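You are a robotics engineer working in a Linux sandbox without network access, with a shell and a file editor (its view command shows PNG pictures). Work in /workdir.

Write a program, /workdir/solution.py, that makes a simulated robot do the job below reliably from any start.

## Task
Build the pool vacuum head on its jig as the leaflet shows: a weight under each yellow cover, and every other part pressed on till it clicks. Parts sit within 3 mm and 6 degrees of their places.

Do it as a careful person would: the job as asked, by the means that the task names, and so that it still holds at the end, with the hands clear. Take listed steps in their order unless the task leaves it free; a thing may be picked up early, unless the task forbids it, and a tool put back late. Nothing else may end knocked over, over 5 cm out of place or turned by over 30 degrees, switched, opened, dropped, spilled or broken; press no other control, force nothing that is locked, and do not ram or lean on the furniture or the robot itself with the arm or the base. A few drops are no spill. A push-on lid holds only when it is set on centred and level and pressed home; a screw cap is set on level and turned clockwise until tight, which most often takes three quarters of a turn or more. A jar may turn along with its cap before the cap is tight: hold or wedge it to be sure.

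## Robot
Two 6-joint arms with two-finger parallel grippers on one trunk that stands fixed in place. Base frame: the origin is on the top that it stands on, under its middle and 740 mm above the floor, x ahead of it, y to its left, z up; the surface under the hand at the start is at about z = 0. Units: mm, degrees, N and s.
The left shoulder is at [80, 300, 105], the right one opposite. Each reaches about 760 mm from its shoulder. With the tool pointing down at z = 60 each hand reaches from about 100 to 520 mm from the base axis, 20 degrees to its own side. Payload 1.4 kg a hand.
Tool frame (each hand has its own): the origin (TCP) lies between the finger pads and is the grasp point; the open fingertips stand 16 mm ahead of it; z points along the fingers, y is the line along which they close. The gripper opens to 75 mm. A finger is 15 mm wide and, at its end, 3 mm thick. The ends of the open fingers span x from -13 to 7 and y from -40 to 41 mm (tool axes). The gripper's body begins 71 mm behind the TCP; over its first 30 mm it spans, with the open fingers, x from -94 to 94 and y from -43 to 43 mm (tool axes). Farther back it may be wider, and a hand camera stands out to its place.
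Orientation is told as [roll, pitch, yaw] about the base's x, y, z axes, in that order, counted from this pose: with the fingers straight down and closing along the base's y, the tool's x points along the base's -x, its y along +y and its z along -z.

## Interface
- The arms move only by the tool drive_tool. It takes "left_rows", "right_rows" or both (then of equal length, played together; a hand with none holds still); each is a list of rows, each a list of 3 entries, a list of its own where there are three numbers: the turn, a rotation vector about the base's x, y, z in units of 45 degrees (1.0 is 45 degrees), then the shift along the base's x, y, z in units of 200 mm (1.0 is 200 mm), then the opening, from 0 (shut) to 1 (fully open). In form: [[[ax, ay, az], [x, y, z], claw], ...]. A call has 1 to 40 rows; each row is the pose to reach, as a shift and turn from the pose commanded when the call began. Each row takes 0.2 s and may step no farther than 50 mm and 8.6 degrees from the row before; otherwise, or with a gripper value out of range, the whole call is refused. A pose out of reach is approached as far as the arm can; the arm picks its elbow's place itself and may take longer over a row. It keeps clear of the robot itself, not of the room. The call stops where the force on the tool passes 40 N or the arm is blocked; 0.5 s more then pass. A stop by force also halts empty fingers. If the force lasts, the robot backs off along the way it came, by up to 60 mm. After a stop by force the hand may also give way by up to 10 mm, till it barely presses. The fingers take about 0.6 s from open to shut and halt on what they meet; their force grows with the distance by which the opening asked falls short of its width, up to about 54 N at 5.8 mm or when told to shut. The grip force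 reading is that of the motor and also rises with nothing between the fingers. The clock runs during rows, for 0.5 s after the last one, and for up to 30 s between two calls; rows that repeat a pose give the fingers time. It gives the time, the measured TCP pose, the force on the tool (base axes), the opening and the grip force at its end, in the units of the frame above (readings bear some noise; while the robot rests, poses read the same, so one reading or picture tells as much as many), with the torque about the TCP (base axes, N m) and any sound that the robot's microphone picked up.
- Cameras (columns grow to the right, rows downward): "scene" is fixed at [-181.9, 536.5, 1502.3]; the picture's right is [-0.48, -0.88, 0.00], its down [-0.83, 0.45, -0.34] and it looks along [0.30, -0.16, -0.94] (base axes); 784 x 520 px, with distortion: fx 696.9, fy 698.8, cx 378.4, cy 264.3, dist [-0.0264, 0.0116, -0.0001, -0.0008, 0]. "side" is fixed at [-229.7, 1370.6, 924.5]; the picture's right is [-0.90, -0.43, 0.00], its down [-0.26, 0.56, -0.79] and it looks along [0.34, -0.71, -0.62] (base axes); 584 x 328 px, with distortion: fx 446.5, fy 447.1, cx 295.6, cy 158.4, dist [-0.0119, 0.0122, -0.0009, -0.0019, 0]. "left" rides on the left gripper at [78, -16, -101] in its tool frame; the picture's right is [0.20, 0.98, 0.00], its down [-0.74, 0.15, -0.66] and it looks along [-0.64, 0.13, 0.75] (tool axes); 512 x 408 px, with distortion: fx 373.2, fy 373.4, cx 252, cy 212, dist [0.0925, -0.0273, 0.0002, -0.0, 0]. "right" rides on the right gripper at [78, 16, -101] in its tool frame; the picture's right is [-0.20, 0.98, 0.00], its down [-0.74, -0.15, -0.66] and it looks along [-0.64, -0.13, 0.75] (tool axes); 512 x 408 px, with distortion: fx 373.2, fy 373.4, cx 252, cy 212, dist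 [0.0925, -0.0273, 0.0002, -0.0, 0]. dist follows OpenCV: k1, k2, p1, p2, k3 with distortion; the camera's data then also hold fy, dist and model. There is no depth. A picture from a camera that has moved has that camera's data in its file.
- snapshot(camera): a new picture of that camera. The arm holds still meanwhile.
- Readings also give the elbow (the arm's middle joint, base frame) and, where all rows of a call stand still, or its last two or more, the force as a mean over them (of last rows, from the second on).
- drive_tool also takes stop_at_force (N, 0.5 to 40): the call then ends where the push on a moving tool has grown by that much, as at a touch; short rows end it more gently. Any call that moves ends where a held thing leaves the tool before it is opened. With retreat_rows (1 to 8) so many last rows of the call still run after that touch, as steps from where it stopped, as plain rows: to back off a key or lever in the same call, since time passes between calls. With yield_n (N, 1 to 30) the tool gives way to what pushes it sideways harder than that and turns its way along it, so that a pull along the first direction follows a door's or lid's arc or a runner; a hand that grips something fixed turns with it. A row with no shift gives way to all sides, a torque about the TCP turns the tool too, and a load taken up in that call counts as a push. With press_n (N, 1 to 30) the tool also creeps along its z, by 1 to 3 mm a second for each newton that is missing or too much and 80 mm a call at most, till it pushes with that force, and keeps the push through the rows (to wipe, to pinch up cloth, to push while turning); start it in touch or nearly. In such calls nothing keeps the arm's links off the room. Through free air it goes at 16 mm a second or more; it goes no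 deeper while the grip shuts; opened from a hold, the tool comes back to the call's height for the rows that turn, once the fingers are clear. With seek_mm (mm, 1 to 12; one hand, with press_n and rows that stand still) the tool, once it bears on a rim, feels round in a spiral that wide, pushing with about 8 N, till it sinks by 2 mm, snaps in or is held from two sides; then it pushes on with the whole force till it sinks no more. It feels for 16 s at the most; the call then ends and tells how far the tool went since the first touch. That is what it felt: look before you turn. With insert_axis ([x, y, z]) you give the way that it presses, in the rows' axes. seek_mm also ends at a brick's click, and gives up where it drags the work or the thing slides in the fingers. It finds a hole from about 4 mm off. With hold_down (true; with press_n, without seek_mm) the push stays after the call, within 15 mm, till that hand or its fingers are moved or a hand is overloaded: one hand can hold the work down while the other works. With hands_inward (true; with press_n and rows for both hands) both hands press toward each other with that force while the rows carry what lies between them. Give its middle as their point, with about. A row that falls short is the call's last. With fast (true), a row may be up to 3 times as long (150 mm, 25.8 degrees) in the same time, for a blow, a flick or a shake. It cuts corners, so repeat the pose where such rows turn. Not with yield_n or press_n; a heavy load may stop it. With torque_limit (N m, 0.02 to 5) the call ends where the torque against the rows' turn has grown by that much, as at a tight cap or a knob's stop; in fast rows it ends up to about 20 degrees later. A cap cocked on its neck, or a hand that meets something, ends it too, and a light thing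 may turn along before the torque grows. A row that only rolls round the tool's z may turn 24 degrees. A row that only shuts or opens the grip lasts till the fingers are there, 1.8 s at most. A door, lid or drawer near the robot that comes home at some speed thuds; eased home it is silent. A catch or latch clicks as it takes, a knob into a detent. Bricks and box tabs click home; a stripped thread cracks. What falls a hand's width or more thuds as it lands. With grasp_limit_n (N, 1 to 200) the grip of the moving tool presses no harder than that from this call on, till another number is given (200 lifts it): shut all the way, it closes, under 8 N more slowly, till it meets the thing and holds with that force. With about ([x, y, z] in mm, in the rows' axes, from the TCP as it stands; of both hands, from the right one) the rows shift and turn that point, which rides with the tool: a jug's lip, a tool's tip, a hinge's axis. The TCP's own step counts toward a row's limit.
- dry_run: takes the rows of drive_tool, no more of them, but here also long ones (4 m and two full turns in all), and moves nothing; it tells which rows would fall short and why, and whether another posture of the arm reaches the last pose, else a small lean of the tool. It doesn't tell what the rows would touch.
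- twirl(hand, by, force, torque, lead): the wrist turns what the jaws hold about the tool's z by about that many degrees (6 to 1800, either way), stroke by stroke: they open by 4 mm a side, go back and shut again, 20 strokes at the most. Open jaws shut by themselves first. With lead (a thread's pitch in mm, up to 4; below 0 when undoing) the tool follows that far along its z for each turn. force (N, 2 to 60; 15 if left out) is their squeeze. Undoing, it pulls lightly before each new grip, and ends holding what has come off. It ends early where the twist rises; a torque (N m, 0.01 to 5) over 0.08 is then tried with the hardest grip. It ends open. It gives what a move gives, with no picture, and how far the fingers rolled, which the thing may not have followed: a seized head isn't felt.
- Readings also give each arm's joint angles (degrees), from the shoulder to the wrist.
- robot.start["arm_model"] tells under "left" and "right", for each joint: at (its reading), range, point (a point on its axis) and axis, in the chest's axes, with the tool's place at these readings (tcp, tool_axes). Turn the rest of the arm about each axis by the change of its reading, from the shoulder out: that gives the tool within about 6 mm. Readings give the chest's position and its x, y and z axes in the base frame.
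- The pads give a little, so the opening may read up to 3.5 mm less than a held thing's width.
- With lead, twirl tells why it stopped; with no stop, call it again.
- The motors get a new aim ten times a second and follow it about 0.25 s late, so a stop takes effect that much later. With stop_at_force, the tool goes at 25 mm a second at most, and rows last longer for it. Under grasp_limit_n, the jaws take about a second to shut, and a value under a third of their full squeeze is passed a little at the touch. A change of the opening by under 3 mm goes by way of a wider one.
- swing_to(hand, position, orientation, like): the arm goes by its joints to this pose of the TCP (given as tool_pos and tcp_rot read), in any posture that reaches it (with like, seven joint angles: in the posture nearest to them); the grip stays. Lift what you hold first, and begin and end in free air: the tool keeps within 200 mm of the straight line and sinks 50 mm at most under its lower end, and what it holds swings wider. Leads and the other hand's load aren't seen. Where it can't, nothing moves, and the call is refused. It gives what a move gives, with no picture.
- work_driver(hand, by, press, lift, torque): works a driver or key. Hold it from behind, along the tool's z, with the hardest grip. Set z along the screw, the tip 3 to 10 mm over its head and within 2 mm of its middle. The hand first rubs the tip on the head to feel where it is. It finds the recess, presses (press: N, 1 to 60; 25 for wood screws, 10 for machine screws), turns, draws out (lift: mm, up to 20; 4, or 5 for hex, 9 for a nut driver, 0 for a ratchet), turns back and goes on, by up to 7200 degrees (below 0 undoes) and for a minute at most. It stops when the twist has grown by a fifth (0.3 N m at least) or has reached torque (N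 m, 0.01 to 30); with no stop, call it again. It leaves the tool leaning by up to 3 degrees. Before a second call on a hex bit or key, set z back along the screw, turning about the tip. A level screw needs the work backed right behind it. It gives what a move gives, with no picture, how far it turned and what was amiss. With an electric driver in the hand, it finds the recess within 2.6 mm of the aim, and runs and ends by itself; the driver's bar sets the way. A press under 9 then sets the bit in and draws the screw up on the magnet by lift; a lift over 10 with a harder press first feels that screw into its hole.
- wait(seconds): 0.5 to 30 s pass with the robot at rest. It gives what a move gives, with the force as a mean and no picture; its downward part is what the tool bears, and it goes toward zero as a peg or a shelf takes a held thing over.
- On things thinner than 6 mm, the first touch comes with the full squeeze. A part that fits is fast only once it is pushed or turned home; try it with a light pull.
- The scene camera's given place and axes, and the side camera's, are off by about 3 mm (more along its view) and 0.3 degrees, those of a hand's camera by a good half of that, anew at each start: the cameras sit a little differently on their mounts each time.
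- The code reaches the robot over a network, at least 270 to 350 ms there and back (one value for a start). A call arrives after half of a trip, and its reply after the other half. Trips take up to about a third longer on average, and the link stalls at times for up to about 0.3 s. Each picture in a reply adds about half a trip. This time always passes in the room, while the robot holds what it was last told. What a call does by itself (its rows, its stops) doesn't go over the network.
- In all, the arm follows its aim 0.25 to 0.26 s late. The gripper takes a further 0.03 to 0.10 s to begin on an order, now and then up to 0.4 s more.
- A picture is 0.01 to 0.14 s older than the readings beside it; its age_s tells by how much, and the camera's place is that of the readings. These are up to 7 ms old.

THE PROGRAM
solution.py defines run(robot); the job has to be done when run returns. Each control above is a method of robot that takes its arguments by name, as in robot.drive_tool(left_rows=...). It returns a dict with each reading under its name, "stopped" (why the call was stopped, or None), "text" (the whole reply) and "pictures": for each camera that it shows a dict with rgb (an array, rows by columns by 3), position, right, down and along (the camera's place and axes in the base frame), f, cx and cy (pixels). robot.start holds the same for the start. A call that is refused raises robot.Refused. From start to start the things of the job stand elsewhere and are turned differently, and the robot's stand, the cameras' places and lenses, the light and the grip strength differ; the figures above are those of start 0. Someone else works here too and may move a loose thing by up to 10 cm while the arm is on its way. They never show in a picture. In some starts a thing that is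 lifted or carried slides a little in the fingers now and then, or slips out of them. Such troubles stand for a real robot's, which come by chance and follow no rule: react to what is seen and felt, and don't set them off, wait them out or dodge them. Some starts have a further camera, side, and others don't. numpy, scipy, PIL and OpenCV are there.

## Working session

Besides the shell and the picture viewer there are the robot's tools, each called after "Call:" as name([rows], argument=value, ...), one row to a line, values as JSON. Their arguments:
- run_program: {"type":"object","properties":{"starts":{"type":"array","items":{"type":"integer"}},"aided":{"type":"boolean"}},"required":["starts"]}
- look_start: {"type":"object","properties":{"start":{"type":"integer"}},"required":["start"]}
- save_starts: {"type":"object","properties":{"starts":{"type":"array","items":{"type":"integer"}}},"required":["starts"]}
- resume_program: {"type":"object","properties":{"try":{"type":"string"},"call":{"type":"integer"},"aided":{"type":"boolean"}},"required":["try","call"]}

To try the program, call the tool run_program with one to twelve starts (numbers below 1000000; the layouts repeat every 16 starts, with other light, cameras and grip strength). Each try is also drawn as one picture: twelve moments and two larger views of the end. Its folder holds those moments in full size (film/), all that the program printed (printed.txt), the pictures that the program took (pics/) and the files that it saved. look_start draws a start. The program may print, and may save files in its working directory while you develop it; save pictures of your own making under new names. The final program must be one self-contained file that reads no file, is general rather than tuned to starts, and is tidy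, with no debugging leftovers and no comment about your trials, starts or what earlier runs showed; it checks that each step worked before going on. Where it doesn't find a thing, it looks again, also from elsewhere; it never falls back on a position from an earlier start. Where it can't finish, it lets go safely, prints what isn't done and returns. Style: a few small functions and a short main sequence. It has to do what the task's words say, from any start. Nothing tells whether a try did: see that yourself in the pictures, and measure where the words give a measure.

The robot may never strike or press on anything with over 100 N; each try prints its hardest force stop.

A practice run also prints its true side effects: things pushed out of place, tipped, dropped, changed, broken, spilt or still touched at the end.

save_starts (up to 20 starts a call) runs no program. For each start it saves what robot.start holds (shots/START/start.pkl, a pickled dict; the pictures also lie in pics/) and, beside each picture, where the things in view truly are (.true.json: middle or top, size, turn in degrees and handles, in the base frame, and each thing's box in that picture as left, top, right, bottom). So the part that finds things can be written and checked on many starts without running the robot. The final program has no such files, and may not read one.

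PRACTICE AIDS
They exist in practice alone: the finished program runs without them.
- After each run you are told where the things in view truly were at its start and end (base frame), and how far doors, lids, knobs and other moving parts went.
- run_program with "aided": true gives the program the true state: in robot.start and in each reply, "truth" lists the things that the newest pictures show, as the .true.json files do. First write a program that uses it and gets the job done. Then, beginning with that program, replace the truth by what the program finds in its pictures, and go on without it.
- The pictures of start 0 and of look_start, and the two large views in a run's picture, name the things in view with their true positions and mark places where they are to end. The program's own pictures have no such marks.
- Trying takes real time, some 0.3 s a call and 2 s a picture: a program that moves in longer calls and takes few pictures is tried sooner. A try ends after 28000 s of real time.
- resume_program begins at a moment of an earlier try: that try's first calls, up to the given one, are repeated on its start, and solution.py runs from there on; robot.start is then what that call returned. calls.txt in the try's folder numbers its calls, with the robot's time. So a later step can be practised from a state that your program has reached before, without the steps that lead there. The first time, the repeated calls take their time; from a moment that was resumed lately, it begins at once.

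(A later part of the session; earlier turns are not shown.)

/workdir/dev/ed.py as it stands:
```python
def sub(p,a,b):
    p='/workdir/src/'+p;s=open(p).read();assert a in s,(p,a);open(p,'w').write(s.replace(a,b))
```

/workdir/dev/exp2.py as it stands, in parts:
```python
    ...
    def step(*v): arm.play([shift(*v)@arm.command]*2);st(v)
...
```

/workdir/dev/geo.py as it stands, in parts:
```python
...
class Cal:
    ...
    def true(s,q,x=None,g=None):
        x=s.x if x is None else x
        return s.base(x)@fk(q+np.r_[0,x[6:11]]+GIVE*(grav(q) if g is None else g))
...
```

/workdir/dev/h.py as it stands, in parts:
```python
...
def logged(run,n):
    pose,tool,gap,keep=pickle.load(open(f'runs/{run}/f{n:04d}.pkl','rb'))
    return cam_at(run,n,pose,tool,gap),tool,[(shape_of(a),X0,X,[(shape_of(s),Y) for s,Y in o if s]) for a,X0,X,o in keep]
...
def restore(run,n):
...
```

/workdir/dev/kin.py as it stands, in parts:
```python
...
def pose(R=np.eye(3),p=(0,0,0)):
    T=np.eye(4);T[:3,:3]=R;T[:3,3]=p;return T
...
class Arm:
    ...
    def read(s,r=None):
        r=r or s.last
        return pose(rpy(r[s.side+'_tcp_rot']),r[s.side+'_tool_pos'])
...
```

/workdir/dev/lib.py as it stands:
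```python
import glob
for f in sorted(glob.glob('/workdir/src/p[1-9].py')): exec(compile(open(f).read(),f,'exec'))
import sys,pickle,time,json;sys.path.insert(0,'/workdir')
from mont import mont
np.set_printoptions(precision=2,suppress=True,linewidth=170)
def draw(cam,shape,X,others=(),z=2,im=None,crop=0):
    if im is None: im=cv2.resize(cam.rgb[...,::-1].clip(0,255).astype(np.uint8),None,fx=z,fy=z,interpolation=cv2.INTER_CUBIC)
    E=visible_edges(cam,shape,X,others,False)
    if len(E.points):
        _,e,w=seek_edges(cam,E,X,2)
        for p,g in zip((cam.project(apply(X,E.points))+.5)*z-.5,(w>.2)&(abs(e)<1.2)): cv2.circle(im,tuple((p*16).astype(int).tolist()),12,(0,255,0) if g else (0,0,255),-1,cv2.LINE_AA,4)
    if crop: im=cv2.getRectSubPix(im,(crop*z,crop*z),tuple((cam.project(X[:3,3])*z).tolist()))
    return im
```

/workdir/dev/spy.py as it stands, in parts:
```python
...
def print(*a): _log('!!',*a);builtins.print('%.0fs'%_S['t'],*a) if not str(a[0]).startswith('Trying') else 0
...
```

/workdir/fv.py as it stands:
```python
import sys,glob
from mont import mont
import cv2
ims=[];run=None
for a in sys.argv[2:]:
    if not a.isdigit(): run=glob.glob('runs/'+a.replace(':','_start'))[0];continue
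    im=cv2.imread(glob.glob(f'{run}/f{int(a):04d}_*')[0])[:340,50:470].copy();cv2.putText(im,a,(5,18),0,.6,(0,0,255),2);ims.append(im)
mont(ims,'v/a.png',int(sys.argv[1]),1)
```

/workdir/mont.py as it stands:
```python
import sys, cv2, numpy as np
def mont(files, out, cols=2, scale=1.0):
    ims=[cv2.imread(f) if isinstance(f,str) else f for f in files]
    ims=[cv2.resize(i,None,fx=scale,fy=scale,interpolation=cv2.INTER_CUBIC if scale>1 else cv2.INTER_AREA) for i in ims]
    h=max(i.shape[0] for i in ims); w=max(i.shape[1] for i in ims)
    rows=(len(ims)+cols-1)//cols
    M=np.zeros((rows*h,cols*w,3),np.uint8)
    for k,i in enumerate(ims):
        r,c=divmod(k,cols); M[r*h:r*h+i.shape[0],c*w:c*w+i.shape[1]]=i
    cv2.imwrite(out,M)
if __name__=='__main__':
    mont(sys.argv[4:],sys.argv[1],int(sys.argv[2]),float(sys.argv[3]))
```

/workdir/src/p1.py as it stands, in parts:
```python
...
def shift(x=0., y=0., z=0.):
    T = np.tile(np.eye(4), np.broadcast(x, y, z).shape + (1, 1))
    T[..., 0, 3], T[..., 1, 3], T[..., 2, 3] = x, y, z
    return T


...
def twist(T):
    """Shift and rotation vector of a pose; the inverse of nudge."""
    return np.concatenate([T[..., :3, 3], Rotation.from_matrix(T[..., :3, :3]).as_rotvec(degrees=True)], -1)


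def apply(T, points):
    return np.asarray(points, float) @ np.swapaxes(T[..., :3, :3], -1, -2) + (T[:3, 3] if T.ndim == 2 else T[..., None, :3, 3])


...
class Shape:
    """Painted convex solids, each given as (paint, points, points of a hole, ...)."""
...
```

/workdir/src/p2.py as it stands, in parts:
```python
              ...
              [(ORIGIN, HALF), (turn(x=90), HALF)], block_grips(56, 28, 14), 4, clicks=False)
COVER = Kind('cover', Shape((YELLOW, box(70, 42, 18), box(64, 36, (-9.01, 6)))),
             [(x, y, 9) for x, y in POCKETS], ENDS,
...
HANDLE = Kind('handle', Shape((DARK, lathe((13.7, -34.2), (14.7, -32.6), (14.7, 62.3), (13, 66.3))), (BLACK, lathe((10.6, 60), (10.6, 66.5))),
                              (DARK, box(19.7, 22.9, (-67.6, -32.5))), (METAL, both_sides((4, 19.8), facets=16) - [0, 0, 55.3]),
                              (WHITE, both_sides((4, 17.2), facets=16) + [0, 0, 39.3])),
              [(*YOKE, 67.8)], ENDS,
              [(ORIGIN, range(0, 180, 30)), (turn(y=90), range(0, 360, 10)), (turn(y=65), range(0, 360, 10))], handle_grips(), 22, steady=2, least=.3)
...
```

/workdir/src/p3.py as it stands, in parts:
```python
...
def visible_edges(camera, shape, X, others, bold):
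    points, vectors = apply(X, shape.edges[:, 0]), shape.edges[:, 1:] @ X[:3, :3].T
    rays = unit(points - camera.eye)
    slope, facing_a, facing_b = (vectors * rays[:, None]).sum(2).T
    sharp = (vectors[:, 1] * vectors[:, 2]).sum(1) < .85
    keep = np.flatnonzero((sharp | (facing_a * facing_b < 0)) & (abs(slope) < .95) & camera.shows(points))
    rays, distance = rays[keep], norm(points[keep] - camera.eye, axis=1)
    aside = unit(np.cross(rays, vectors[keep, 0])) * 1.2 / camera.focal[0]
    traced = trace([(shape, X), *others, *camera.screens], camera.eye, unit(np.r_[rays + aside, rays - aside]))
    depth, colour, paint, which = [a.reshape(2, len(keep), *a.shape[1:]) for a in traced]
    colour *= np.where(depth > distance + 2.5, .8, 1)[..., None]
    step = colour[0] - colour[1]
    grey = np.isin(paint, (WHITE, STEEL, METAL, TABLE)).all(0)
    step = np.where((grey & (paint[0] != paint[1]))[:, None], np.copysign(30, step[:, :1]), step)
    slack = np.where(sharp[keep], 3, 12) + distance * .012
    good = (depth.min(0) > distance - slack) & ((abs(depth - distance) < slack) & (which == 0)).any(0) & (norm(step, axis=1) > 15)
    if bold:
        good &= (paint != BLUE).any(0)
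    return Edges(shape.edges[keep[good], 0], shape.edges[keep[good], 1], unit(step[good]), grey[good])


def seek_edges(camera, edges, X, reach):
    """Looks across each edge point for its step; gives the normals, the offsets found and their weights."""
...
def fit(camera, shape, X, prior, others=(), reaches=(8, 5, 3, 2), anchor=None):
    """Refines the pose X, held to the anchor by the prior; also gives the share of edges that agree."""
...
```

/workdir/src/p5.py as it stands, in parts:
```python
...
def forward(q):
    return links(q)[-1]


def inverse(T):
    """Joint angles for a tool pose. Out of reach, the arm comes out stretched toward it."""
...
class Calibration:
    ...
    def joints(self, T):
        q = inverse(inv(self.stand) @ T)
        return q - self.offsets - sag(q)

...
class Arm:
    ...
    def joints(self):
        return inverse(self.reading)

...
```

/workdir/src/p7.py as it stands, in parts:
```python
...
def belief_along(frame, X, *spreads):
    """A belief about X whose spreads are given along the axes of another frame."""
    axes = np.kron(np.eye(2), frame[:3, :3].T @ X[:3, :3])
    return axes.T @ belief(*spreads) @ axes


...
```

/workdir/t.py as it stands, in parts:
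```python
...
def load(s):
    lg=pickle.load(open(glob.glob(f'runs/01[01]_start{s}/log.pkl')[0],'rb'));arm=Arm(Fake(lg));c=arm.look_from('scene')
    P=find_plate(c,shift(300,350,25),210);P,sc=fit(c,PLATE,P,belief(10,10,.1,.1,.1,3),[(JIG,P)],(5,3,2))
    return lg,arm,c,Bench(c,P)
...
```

View /workdir/v/a.png

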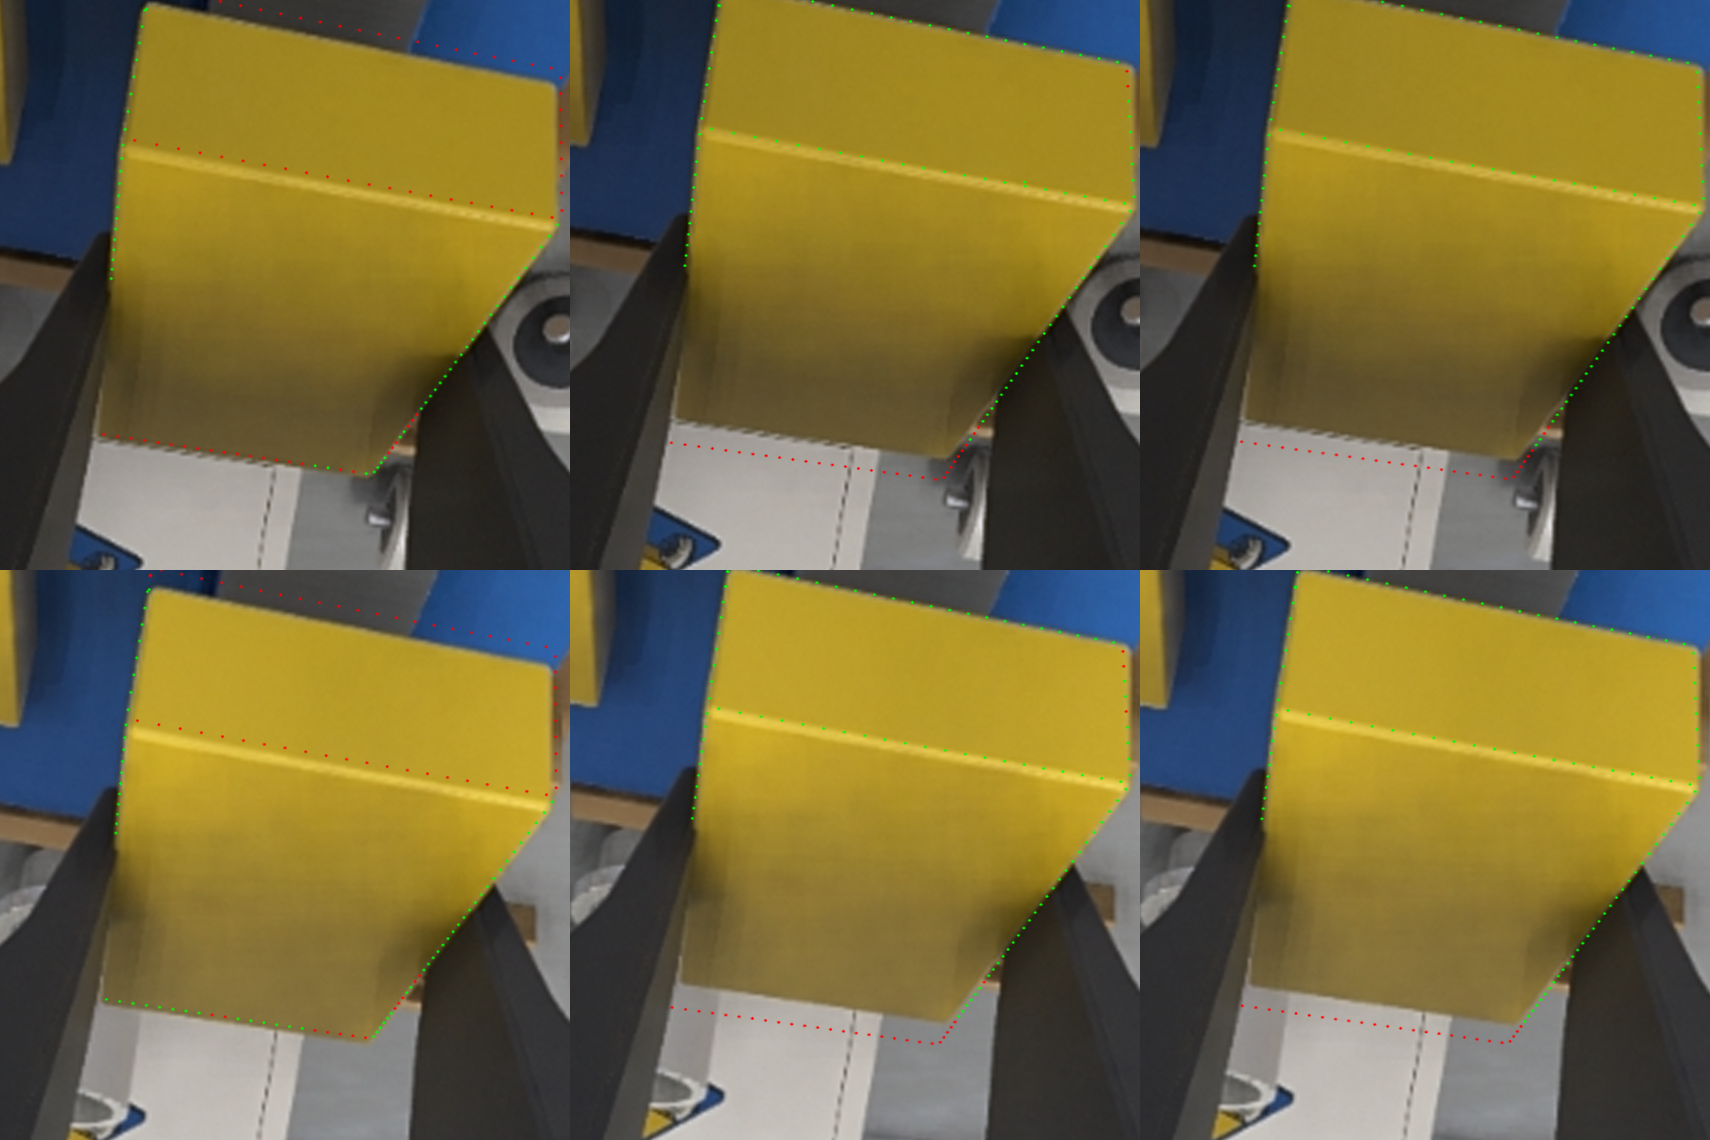

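```bash
cd /workdir; python - <<'E'
import json
T=json.load(open('shots/0/pics/000_scene.true.json'));T=T if isinstance(T,list) else T['things']
seen=set()
for t in T:
    if t['name'] not in seen: print({k:v for k,v in t.items() if k!='box'})
    seen.add(t['name'])
E
cat > e.py <<'E'
exec(open('/workdir/dev/ed.py').read())
sub('p3.py',"""    slack = np.where(""","""    step -= step.mean(1, keepdims=True) * ((paint[0] == YELLOW) != (paint[1] == YELLOW))[:, None]
    slack = np.where(""")
E
cp src/p3.py /tmp/p3_old.py; python e.py
cat > t47.py <<'E'
exec(open('dev/h.py').read())
V=[]
for run in ('023_start52','023_start48','023_start51','023_start44','023_start45','023_start46','019_start37'):
    k=0
    for f in sorted(glob.glob(f'runs/{run}/f*.pkl')):
        n=int(f[-8:-4]);keep=pickle.load(open(f,'rb'))[3]
        if keep[0][0]=='COVER':
            k+=1
            if k%2 or n in(258,354):
                c,tool,L=logged(run,n);V.append((run,n,c,tool,L[0],len(L)>1))
print(len(V))
def model(L,W,lo,hi,c,cw,cb=0):
    return Shape((YELLOW,np.r_[box(L,W,(lo+cb,hi-c)),box(L-2*cw,W-2*cw,(hi,)),box(L-2*cb,W-2*cb,(lo,))],box(64,36,(lo-.01,6))))
def ev(*p):
    sh=model(*p);S=[];D=[]
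    for run,n,c,tool,(s,X0,X,o),held in V:
        Y,sc=fit(c,sh,X0 if held else X,belief_along(tool,X,5,1.2,5,2.5,8,2.5),o,(12,8,5,3,2))
        E=visible_edges(c,sh,Y,o,False);_,off,w=seek_edges(c,E,Y,3);rms=np.sqrt((np.minimum(off**2,2)*(w>.2)+2*(w<=.2)).mean())
        S.append((sc,rms));d=twist(inv(X0)@Y)
        if held: D.append([*d,(inv(tool)@Y)[1,3]])
    print(p,np.mean(S,0).round(3).tolist(),np.mean(D,0),np.std(D,0),flush=True)
if __name__=='__main__':
  for p in ((70,42,-9,9,0,0),(70,42,-9,9,1,1),(70,42,-9,9,1,1.8),(70,42,-9,9,.6,1.1),(70,42,-9,8.3,0,0),(70,42,-9,9,1,1.8,.6),(69.4,41.4,-9,9,.6,1.1),(69.4,42,-9,9,.6,1.1),(70,42,-8.4,9,.6,1.1)): ev(*p)
E
time python t47.py
```

```text
{'name': 'steel weight', 'centre': [122.0, -33.0, 7.0], 'size': [28.0, 56.0, 14.0], 'yaw': 170.0, 'tilt': 0, 'foot_top_z': [0.0, 14.0]}
{'name': 'vacuum wheel', 'centre': [539.0, 642.0, 18.0], 'size': [30.0, 38.0, 38.0], 'yaw': -67.0, 'tilt': 10, 'foot_top_z': [-4.0, 41.0]}
{'name': 'weight cover', 'centre': [423.0, 219.0, 9.0], 'size': [42.0, 70.0, 18.0], 'yaw': 14.0, 'tilt': 0, 'foot_top_z': [0.0, 18.0]}
74
(70, 42, -9, 9, 0, 0) [0.887, 0.5] [-0.13  0.17 -0.04 -0.05  0.57  0.19  0.22] [0.48 0.36 0.75 0.41 0.96 0.47 0.28]
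(70, 42, -9, 9, 1, 1) [0.653, 0.868] [-0.32  0.17  1.22 -0.04  0.73  0.1   0.18] [0.61 0.32 0.92 0.53 1.   0.6  0.22]
(70, 42, -9, 9, 1, 1.8) [0.94, 0.366] [-0.17  0.17  1.04 -0.1   0.55  0.15  0.2 ] [0.55 0.33 0.88 0.46 0.92 0.53 0.24]
(70, 42, -9, 9, 0.6, 1.1) [0.92, 0.423] [-0.09  0.18  0.55 -0.06  0.53  0.17  0.22] [0.5  0.34 0.8  0.43 0.96 0.5  0.25]
(70, 42, -9, 8.3, 0, 0) [0.938, 0.384] [-0.09  0.18  0.68 -0.06  0.52  0.17  0.22] [0.52 0.34 0.81 0.41 0.92 0.49 0.25]
(70, 42, -9, 9, 1, 1.8, 0.6) [0.902, 0.506] [-0.63  0.08  1.47 -0.28  0.71  0.    0.09] [0.75 0.3  0.9  0.55 0.98 0.53 0.24]
(69.4, 41.4, -9, 9, 0.6, 1.1) [0.897, 0.495] [-0.91  0.04  1.57  0.    0.67  0.25  0.03] [0.95 0.28 0.85 0.45 1.01 0.5  0.24]
(69.4, 42, -9, 9, 0.6, 1.1) [0.927, 0.414] [-0.31  0.14  0.86 -0.14  0.34  0.06  0.15] [0.63 0.33 0.89 0.49 0.97 0.52 0.26]
(70, 42, -8.4, 9, 0.6, 1.1) [0.94, 0.341] [-0.32  0.14  0.79 -0.16  0.61  0.1   0.16] [0.57 0.32 0.86 0.46 0.95 0.52 0.25]
real	1m34.725s
user	1m33.018s
sys	0m1.541s
```

```bash
cd /workdir; cat > t48.py <<'E'
from t47 import *
for p in ((70,42,-9,9,1.3,2.3),(70,42,-8.6,9,1,1.8),(70,42,-9,9,1,3)): ev(*p)
ims=[];sh=model(70,42,-9,9,1,1.8)
for run,n,c,tool,(s,X0,X,o),held in V:
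    if (run[-2:],n) in(('52',258),('48',354)):
        Y,sc=fit(c,sh,X0,belief_along(tool,X,5,1.2,5,2.5,8,2.5),o,(12,8,5,3,2));print(sc,twist(inv(X0)@Y));ims.append(draw(c,sh,Y,o,3,crop=170))
for run in ('023_start52','023_start45'):
  for f in sorted(glob.glob(f'runs/{run}/f*.pkl'))[2:5:2]:
    c,tool,L=logged(run,int(f[-8:-4]));s,X0,X,o=L[0];ims.append(draw(c,s,X,o,3,crop=170))
mont(ims,'v/a.png',3,1)
E
python t48.py
```

```text
74
(70, 42, -9, 9, 1.3, 2.3) [0.941, 0.349] [-0.36  0.14  1.52 -0.17  0.64  0.1   0.16] [0.6  0.32 0.9  0.47 0.95 0.54 0.25]
(70, 42, -8.6, 9, 1, 1.8) [0.941, 0.361] [-0.43  0.12  1.28 -0.19  0.65  0.07  0.14] [0.62 0.32 0.89 0.49 0.94 0.53 0.24]
(70, 42, -9, 9, 1, 3) [0.947, 0.341] [-0.18  0.17  1.07 -0.09  0.53  0.14  0.19] [0.55 0.33 0.86 0.43 0.89 0.51 0.25]
0.859476562967013 [ 0.88 -0.09  1.12 -0.1  -0.2   0.17]
0.942943937067472 [ 1.49  0.15  0.97  0.13 -0.28  0.07]
```

View /workdir/v/a.png

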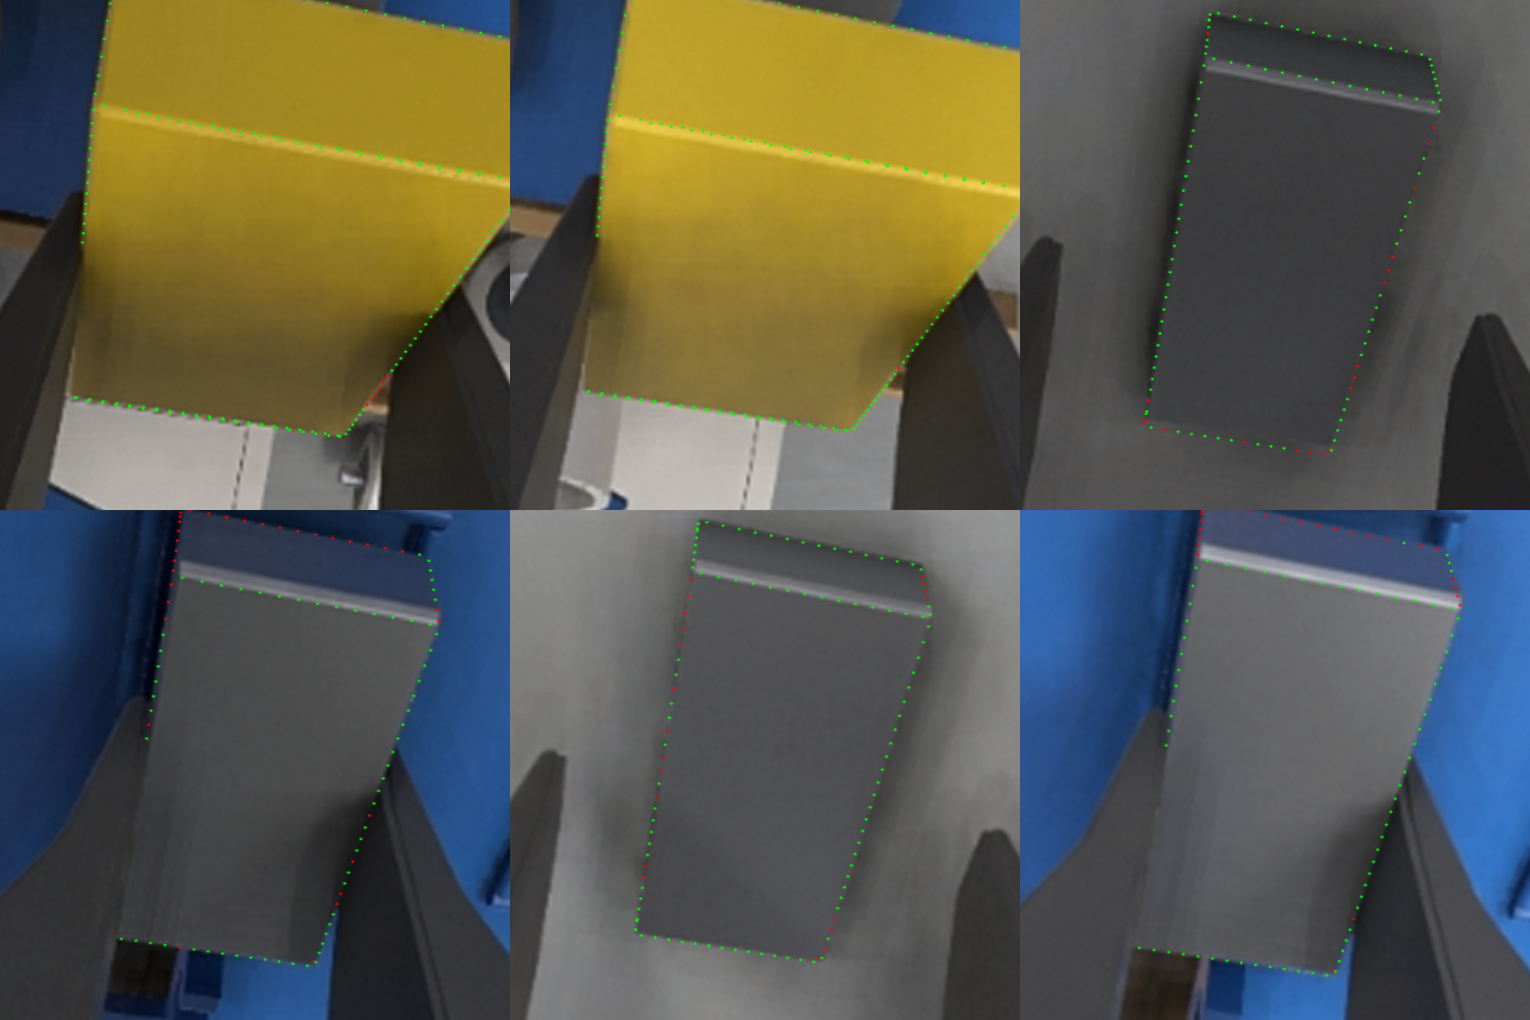

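```bash
cd /workdir; sed -e "s/=='COVER'/=='WEIGHT'/" -e "s/(YELLOW,np.r_\[/(STEEL,np.r_[/" -e "s/,box(64,36,(lo-.01,6))))/))/" -e "/for p in ((70/d" t47.py > t48.py; cat >> t48.py <<'E'
  def model(L,W,H,c,cw,cb,cbw): return Shape((STEEL,np.r_[box(L,W,(-H/2+cb,H/2-c)),box(L-2*cw,W-2*cw,(H/2,)),box(L-2*cbw,W-2*cbw,(-H/2,))]))
  for p in ((56,28,14,0,0,0,0),(56,28,14,1,1,1,1),(56,28,14,1,1,0,0),(56,28,14,1,2,1,2),(56,28,14,1,2,0,0),(56,28,14,.6,1.2,.6,1.2),(56,28,14,1.3,1.3,0,0),(56,28,14,.8,.8,.8,.8)): ev(*p)
E
python t48.py
```

```text
75
(56, 28, 14, 0, 0, 0, 0) [0.769, 0.628] [ 0.14 -0.03  0.29  0.07 -0.06 -0.02  0.47] [0.76 0.54 0.9  0.36 1.47 0.28 1.18]
(56, 28, 14, 1, 1, 1, 1) [0.621, 0.866] [-0.02  0.03  4.35 -0.09 -0.01  0.43 -0.2 ] [2.61 0.74 1.99 0.99 3.04 0.45 1.14]
(56, 28, 14, 1, 1, 0, 0) [0.607, 0.882] [ 0.15  0.1   4.28 -0.08 -0.2   0.41 -0.17] [2.75 0.79 2.21 0.97 2.93 0.44 1.17]
(56, 28, 14, 1, 2, 1, 2) [0.771, 0.632] [ 0.24  0.04  2.06 -0.08 -0.02  0.07  0.32] [1.15 0.49 1.39 1.16 1.92 0.32 1.18]
(56, 28, 14, 1, 2, 0, 0) [0.775, 0.625] [ 0.16  0.01  1.47  0.17  0.01 -0.01  0.45] [0.83 0.56 1.34 0.86 1.68 0.32 1.2 ]
(56, 28, 14, 0.6, 1.2, 0.6, 1.2) [0.772, 0.63] [0.17 0.01 1.21 0.12 0.   0.01 0.41] [0.92 0.55 1.4  0.92 1.73 0.31 1.2 ]
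(56, 28, 14, 1.3, 1.3, 0, 0) [0.589, 0.907] [ 0.19  0.1   4.89 -0.29 -0.24  0.42 -0.31] [2.95 0.93 2.63 1.68 3.35 0.43 1.16]
(56, 28, 14, 0.8, 0.8, 0.8, 0.8) [0.671, 0.851] [ 0.1   0.06  3.92 -0.05 -0.15  0.4  -0.11] [2.38 0.63 1.69 0.78 2.93 0.38 1.13]
```

```bash
cd /workdir; cat > e.py <<'E'
exec(open('/workdir/dev/ed.py').read())
sub('p2.py',"Shape((YELLOW, box(70, 42, 18), box(64, 36, (-9.01, 6))))","Shape((YELLOW, np.r_[box(70, 42, (-9, 8)), box(64, 36, (9,))], box(64, 36, (-9.01, 6))))")
E
python e.py; grep -n "han" runs/023_start46/out.txt | cut -c1-200 | head -12;  sed -n '/call 357 survey/,/call 590 survey/p' runs/023_start46/out.txt | grep -v "seat (" | cut -c1-170 | head -40; cat > t46.py <<'E'
exec(open('dev/h.py').read())
run='023_start46'
a,b=restore(run,357);H=[p for p in b.loose if p.kind is HANDLE][0];print(H.pose)
ims=[]
for n in (373,439,504):
  try:
    c,tool,L=logged(run,n);print(n,inverse(tool).round(),tool[:3,3],'handle top in tool',apply(inv(shift(z=-30)@tool)@H.pose,[0,0,66]))
    im=draw(c,HANDLE.shape,H.pose,z=1);ims.append(im)
  except Exception as e: print(n,repr(e))
mont(ims,'v/a.png',3,1)
E
python t46.py; ls runs/023_start46/f03[5-9]*.jpg
```

```text
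1:   found cov [576 -34   9] 0.90; cov [393  94   9] 0.89; cov [201  24   9] 0.89; wei [447  24   7] 0.88; cov [420 375   9] 0.84; wei [333  29   7] 0.84; wei [ 69 130   7] 0.82; whe [ 95 560  19] 0.7
3:  #23 m_han 0.81/12 [ 3.  -2.4 -0.9] [-0.3 -0.  -0.6]
4:   inspected handle [399. 292.  67.] q [ 1.  5. 83. 81. 89. 92.]
117:   found han [405 292  68] 0.92;
118:  #488 m_han 0.80/12 [-3.9  2.3 -0.8] [-0.3  0.   5.2]
119:   inspected handle [401. 294.  67.] q [ 2.  7. 80. 81. 89. 93.]
155:   found han [400 296  68] 0.94;
156:  #679 m_han 0.79/12 [ 3.3 -1.8 -0.9] [-0.4  0.1  2.6]
157:   inspected handle [404. 294.  67.] q [ 1.  6. 81. 82. 89. 93.]
218: plan handle at [404. 294.  67.] like 0.94 cost 29 w 28 skew [0. 0. 0.] q [  3.   9.  93.  64. 104.  45.] stop (array([290.,  36.,  68.]), array([0., 0., 1.]))
219:  #992 m_han 0.83/5 [-0.3  1.7  1.5] [ 1.  -0.4 -0.2]
220: picked handle at [403. 296.  68.] like 0.94 cost 29 w 28 skew [0. 0. 0.] q [  3.   9.  93.  64. 104.  45.] stop (array([290.,  36.,  68.]), array([0., 0., 1.])) gap 28.3
713s cpu 125 call 357 survey [0, 0, 0, 0, 0] seated 9
 plan wheel at [ 95. 560.  19.] like 0.77 cost 2 w 14 skew [-0.  0.  0.] q [-90.   6. 116.  57.  90.  52.] stop None
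  #359 m_whe 0.85/4 [ 1.9 -0.4  0.1] [ -5.4  -5.7 178.8]
  #363 m_whe 0.70/5 [-0.1  0.4  0.4] [ 0.7 -0.5 -0.3]
 picked wheel at [ 97. 560.  20.] like 0.77 cost 3 w 14 skew [-0.  0.  0.] q [-92.   3. 120.  53.  86.  49.] stop None gap 12.9
  call 399 {} F [-7.6, -0.2, 24.9] at [319.8, 298.9, 59.4]
 pressed wheel False [ 0.5 -1.2 -1.1] lead [ 1.2  0.7 -0.8] lags -0.8 0.2 0.3 -1.0 -0.5 0.3 -0.1 -0.0 -0.5 -0.2 -0.3 -0.2 0.3 0.4 0.3 0.5 0.5 0.9 2.0 3.2 W 3.7 4.9 5.1 4.
  call 433 {} F [-10.6, 0.9, 23.7] at [319.5, 298.3, 58.4]
 pressed wheel False [-0.8 -0.8 -2.2] lead [-0.2  1.6 -1.2] lags -0.4 0.4 0.2 0.2 -1.0 -0.7 -0.5 0.2 -0.6 -0.9 -0.6 -0.8 -0.7 -0.5 0.1 -0.2 -0.7 0.5 1.7 2.8 3.6 W 4.4 5.5
  call 466 {} F [-10.2, 0.5, 24.9] at [319.9, 299.1, 58.6]
  call 467 {} F [-8.5, -0.4, 23.9] at [319.9, 299.0, 58.6]
 pressed wheel False [-0.5 -0.9 -2.1] lead [ 0.6  1.6 -1.4] lags 0.2 0.5 -0.3 -0.0 -0.1 -0.2 -0.9 -0.7 -0.9 -0.5 -0.7 -1.3 -0.3 -0.8 -0.1 0.2 -0.2 0.5 1.7 2.7 3.3 W 4.4 5
!! Trying again: the wheel does not go home.
  #471 held (0.79 0.84) 0.79/2 [ 0.  -0.  -0.1] [-0.  0.  0.]
 put down lags 2.0 -0.4 -0.3 -0.1 0.0 -0.4 -0.3 0.9 2.2 1.2 -2.5
   found han [405 292  68] 0.92;
  #488 m_han 0.80/12 [-3.9  2.3 -0.8] [-0.3  0.   5.2]
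   inspected handle [401. 294.  67.] q [ 2.  7. 80. 81. 89. 93.]
909s cpu 151 call 488 survey [0, 0, 0, 0, 0] seated 9
 plan wheel at [328.  76.  18.] like 1.00 cost 10 w 14 skew [ 0. -0.  0.] q [40. 27. 89. 63. 90. -4.] stop None
  #490 m_whe 0.73/4 [ 0.4 -0.3  0.1] [  6.1   5.5 179.6]
  #493 m_whe 0.71/5 [ 0.2  0.7 -0.1] [-0.5  0.5 -0.4]
 picked wheel at [329.  76.  18.] like 1.00 cost 11 w 14 skew [ 0. -0.  0.] q [38. 24. 93. 59. 84. -7.] stop None gap 12.9
 pressed wheel True [-0.3 -0.  -2.6] lead [ 0.9  1.3 -0.5] lags 0.6 0.4 -0.3 -0.1 0.2 -0.1 -0.3 0.4 -0.4 -0.2 0.1 -0.6 -0.2 -0.1 -0.6 -0.2 -0.2 0.5 -0.2 -0.2 0.6 1.7 2.7 
  call 531 {'heard': 'pop'} F [-2.7, 1.8, 1.5] at [310.2, 307.7, 59.8]
!! Trying again: the wheel does not sit in its seat.
  #537 m_whe 0.87/4 [ 2.1 -0.5  1. ] [-0.  -0.3 -0.5]
   inspected wheel [316. 299.  33.] q [  1.   0. 104.  74.  89.  -7.]
996s cpu 158 call 537 survey [0, 0, 0, 0, 0] seated 9
 plan wheel at [316. 299.  33.] like 1.00 cost 41 w 38 skew [  0.  -0. -16.] q [ -9.   3. 121.  56.  90.  65.] stop (array([275.,  24.,  19.]), array([0., 0., 1.]))
  #539 m_whe 0.74/5 [-1.3  0.4  0.7] [ 0.7  0.1 -0.1]
  #543 m_whe 0.73/5 [-0.3  0.1  0.3] [ 0.4 -0.   0.1]
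  call 548 {'heard': 'pop'} F [-1.6, -0.7, -1.7] at [326.9, 302.7, 89.1]
 picked wheel at [315. 300.  34.] like 1.00 cost 41 w 38 skew [  0.  -0. -16.] q [ -9.   2. 121.  56.  90.  65.] stop (array([275.,  24.,  19.]), array([0., 0., 1.])) gap
  #550 held (0.26 0.38) 0.38/28 [ 1.   0.  -1.8] [-9.4 -9.5  0.1]
 put down lags 2.1 -0.7 -1.2 0.1 -0.2 1.0 -0.1 0.7 1.8 0.7 -0.4
1066s cpu 181 call 566 survey [0, 0, 0, 0, 0] seated 9
 plan wheel at [263. 581.  19.] like 0.73 cost 16 w 14 skew [ 0. -0.  0.] q [-47.  22.  97.  62.  91. -68.] stop None
  #569 m_whe 0.83/4 [ 3.1  0.3 -0.7] [ 3.2 -1.5  2.7]
  #572 m_whe 0.80/5 [-0.2  0.4 -0.1] [ 1.3 -0.6  0.7]
[[  0.09  -1.    -0.   399.15]
 [  1.     0.09   0.01 292.34]
 [ -0.01  -0.     1.    66.66]
 [  0.     0.     0.     1.  ]]
373 FileNotFoundError(2, 'No such file or directory')
439 [  0.  -6. 117.  57.  90.   1.] [310.53 299.03  89.59] handle top in tool [-101.8    -6.84  -53.1 ]
504 [  1. -29. 138.  37.  91.   1.] [298.85 299.41  86.83] handle top in tool [-125.45   -6.97   -8.2 ]
runs/023_start46/f0359_m_whe.jpg
runs/023_start46/f0363_m_whe.jpg
runs/023_start46/f0369_seat.jpg
runs/023_start46/f0372_seat.jpg
```

```bash
cd /workdir; sed -n '/call 488 survey/,/call 537 survey/p' runs/023_start46/out.txt | cut -c1-250; sed -n '/call 566 survey/,/call 679 survey/p' runs/023_start46/out.txt | cut -c1-250;  cat > t46.py <<'E'
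exec(open('dev/h.py').read())
run='023_start46'
a,b=restore(run,357)
for n in (439,504):
    c,tool,L=logged(run,n);print(forward(a.calibration.joints(tool))[:3,3],tool[:3,3],a.calibration.joints(tool))
a,b=restore(run,531);print(a.reading[:3,3],a.joints,a.gap,b.loose[-1].pose[:3,3])
E
python t46.py; python fv.py 4 023:46 369 372 439 504 537 550
```

```text
909s cpu 151 call 488 survey [0, 0, 0, 0, 0] seated 9
 plan wheel at [328.  76.  18.] like 1.00 cost 10 w 14 skew [ 0. -0.  0.] q [40. 27. 89. 63. 90. -4.] stop None
  #490 m_whe 0.73/4 [ 0.4 -0.3  0.1] [  6.1   5.5 179.6]
  #493 m_whe 0.71/5 [ 0.2  0.7 -0.1] [-0.5  0.5 -0.4]
 picked wheel at [329.  76.  18.] like 1.00 cost 11 w 14 skew [ 0. -0.  0.] q [38. 24. 93. 59. 84. -7.] stop None gap 12.9
  #501 seat (0.80 0.85) 0.80/2 [-0.1  0.3 -0.1] [-0.2  0.  -0.2] 0.66/1 [-0.7  1.  -0.9] [0.1 0.  0.2]
  #504 seat (0.79 0.80) 0.79/2 [-0. -0. -0.] [-0.1  0.  -0.1] 0.67/1 [-0.5  1.3 -0.8] [-0.   0.   0.1]
 pressed wheel True [-0.3 -0.  -2.6] lead [ 0.9  1.3 -0.5] lags 0.6 0.4 -0.3 -0.1 0.2 -0.1 -0.3 0.4 -0.4 -0.2 0.1 -0.6 -0.2 -0.1 -0.6 -0.2 -0.2 0.5 -0.2 -0.2 0.6 1.7 2.7 2.8 W
  call 531 {'heard': 'pop'} F [-2.7, 1.8, 1.5] at [310.2, 307.7, 59.8]
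!! Trying again: the wheel does not sit in its seat.
  #537 m_whe 0.87/4 [ 2.1 -0.5  1. ] [-0.  -0.3 -0.5]
   inspected wheel [316. 299.  33.] q [  1.   0. 104.  74.  89.  -7.]
996s cpu 158 call 537 survey [0, 0, 0, 0, 0] seated 9
1066s cpu 181 call 566 survey [0, 0, 0, 0, 0] seated 9
 plan wheel at [263. 581.  19.] like 0.73 cost 16 w 14 skew [ 0. -0.  0.] q [-47.  22.  97.  62.  91. -68.] stop None
  #569 m_whe 0.83/4 [ 3.1  0.3 -0.7] [ 3.2 -1.5  2.7]
  #572 m_whe 0.80/5 [-0.2  0.4 -0.1] [ 1.3 -0.6  0.7]
 picked wheel at [266. 582.  18.] like 0.73 cost 17 w 14 skew [ 0. -0.  0.] q [-46.  20. 100.  58.  92. -65.] stop None gap 12.8
  #579 seat (0.83 0.84) 0.83/2 [-0.5  0.4 -0.2] [-0.2 -0.   0. ] 0.70/1 [ 0.6 -0.  -0. ] [0.1 0.1 0.2]
  #582 seat (0.83 0.85) 0.83/2 [-0.1  0.  -0.1] [-0.  -0.   0.1] 0.70/1 [ 0.2  0.2 -0.3] [0.1 0.1 0.3]
 pressed wheel False [-0.2 -0.9 -1. ] lead [-0.2  0.9 -1.1] lags 0.4 -0.7 -0.3 0.5 0.4 0.4 0.5 0.1 -0.0 1.0 0.7 0.6 0.7 0.7 0.8 0.1 1.1 1.3 2.6 3.2 W 4.3 5.4 6.2 5.8 6.1 7.1
  #611 seat (0.88 0.84) 0.88/2 [-0. -0. -0.] [ 0.1 -0.   0. ] 0.71/1 [ 0.8  0.3 -0.1] [0.2 0.1 0.2]
  #613 seat (0.86 0.85) 0.86/2 [-0.1  0.  -0. ] [ 0.1 -0.   0. ] 0.70/1 [ 0.4  0.4 -0. ] [0.2 0.1 0.2]
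  call 641 {} F [-7.2, -0.6, 24.6] at [320.4, 298.3, 59.1]
 pressed wheel False [-0.2 -0.9 -2.3] lead [-0.2  1.7 -1.5] lags 1.0 1.3 -1.1 -0.1 -0.3 0.0 0.1 -0.1 0.0 0.3 0.8 0.8 -0.1 0.1 0.2 0.0 -0.5 0.5 1.7 2.7 3.8 W 4.6 5.3 5.5 5.4 6.4 7.4
  #643 seat (0.88 0.87) 0.88/2 [0. 0. 0.] [ 0.1 -0.  -0. ] 0.72/1 [ 0.8  0.5 -0. ] [0.2 0.1 0.2]
  #645 seat (0.86 0.84) 0.86/2 [-0.  0. -0.] [ 0.1 -0.   0. ] 0.72/1 [ 0.5  0.5 -0.2] [0.1 0.1 0.3]
 pressed wheel True [-0.2 -0.1 -2.5] lead [ 0.3  0.5 -1.9] lags 0.3 0.2 0.3 0.3 0.3 0.5 -0.1 -0.3 -0.8 -0.7 -0.2 -0.2 -0.4 -0.1 -0.4 0.2 -0.1 0.8 2.0 2.5 3.9 W 4.4 5.0 5.5 5.5 5.5*
   found han [400 296  68] 0.94;
  #679 m_han 0.79/12 [ 3.3 -1.8 -0.9] [-0.4  0.1  2.6]
   inspected handle [404. 294.  67.] q [ 1.  6. 81. 82. 89. 93.]
1234s cpu 203 call 679 survey [0, 0, 0, 0, 0] seated 10
[320.34 299.98  90.77] [310.53 299.03  89.59] [ -1.11  -4.25 115.64  55.92  88.63   1.41]
[309.56 300.31  89.9 ] [298.85 299.41  86.83] [ -0.93 -27.15 137.01  35.81  89.09   1.44]
[310.8 307.6 105.3] [ -1.4  -27.35 133.7   39.05  90.57   0.25] 39.0 [314.12 299.69  31.84]
```

View /workdir/v/a.png

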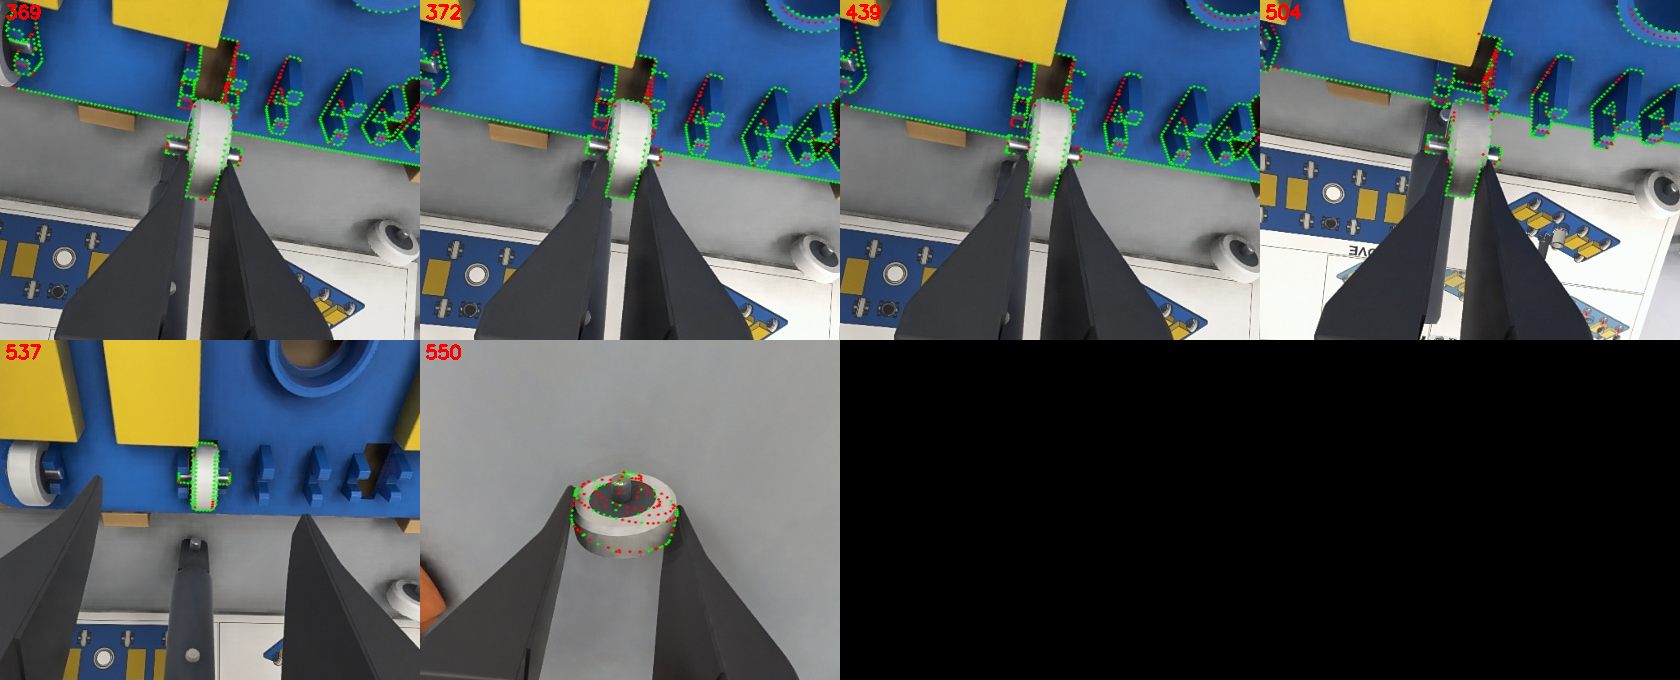

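```bash
cd /workdir; grep "pressed wheel" runs/023_start46/out.txt | awk '{printf "%s %s %s %s %s ... %s %s %s %s\n",$3,$4,$5,$6,$7,$(NF-3),$(NF-2),$(NF-1),$NF}'; for r in 44 45 48 51 52; do grep "pressed wheel" runs/023_start$r/out.txt | sed -E 's/.*\[ *([-0-9.]+) +([-0-9.]+) +([-0-9.]+) *\] lead.* ([-0-9.W]+) ([-0-9.W]+\*?)$/\3(\5)/' | tr '\n' ' '; echo; done; ls runs/023_start46/film; python - <<'E'
import cv2,glob
from mont import mont
fs=sorted(glob.glob('runs/023_start46/film/*'));print(fs)
E
```

```text
True [-0.1 -0.4 -0.4] lead ... 0.4 1.0 0.7 0.1*
False [ 0.5 -1.2 -1.1] ... 5.1 4.9 5.9 7.0
False [-0.8 -0.8 -2.2] lead ... 5.5 5.3 6.1 7.4
False [-0.5 -0.9 -2.1] lead ... 5.0 5.1 6.0 7.5
True [-0.3 -0. -2.6] lead ... 1.7 2.7 2.8 W
False [-0.2 -0.9 -1. ] ... 6.2 5.8 6.1 7.1
False [-0.2 -0.9 -2.3] lead ... 5.5 5.4 6.4 7.4
True [-0.2 -0.1 -2.5] lead ... 5.0 5.5 5.5 5.5*
True [ 0.1 0.1 -0.2] ... 0.2 0.2 -0.1 0.3*
True [-0.5 0.5 -0. ] ... 0.4 0.4 0.7 0.5*
True [ 0.8 -0.4 -1. ... -0.1 -0.4 -0.6 -0.6*
True [0. 0.1 1.3] lead ... 0.6 0.1 0.3 0.3*
True [-0.4 0.5 1.1] lead ... 0.1 0.7 0.5 0.1*
True [ 0.4 -0.2 0.3] ... 0.5 0.3 0.0 0.8*
0.5(-0.4*) 0.4(-0.6*) -0.2(0.4*) -0.5(0.1*) -0.7(1.4*) 0.4(W) 2.8(0.3*) 0.9(-0.1*) 0.1(0.6*) 
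0.1(0.6*) 0.(0.5*) 1.1(0.1*) -0.5(0.0*) 1.(-0.0*) 2.1(-0.4*) 0.7(1.2*) -0.3(0.2*) 
0.2(0.7*) -0.5(-0.1*) -0.2(0.3*) 0.2(0.7*) -0.2(0.3*) -0.8(-0.2*) 1.5(0.5*) 1.2(1.6*) 
0.4(0.9*) 0.4(0.9*) -0.7(-0.2*) 1.3(0.3*) -0.4(0.1*) -0.(2.1*) -0.(0.6*) 
-1.2(0.7*) 0.9(-0.1*) -0.2(0.4*) -1.(1.0*) -0.1(0.4*) 0.3(-0.7*) 1.5(-1.0*) 1.6(0.6*) 
00_0s.png
01_76s.png
02_158s.png
03_230s.png
04_433s.png
05_594s.png
06_792s.png
07_937s.png
08_1184s.png
09_1366s.png
10_1709s.png
11_1837s.png
['runs/023_start46/film/00_0s.png', 'runs/023_start46/film/01_76s.png', 'runs/023_start46/film/02_158s.png', 'runs/023_start46/film/03_230s.png', 'runs/023_start46/film/04_433s.png', 'runs/023_start46/film/05_594s.png', 'runs/023_start46/film/06_792s.png', 'runs/023_start46/film/07_937s.png', 'runs/023_start46/film/08_1184s.png', 'runs/023_start46/film/09_1366s.png', 'runs/023_start46/film/10_1709s.png', 'runs/023_start46/film/11_1837s.png']
```

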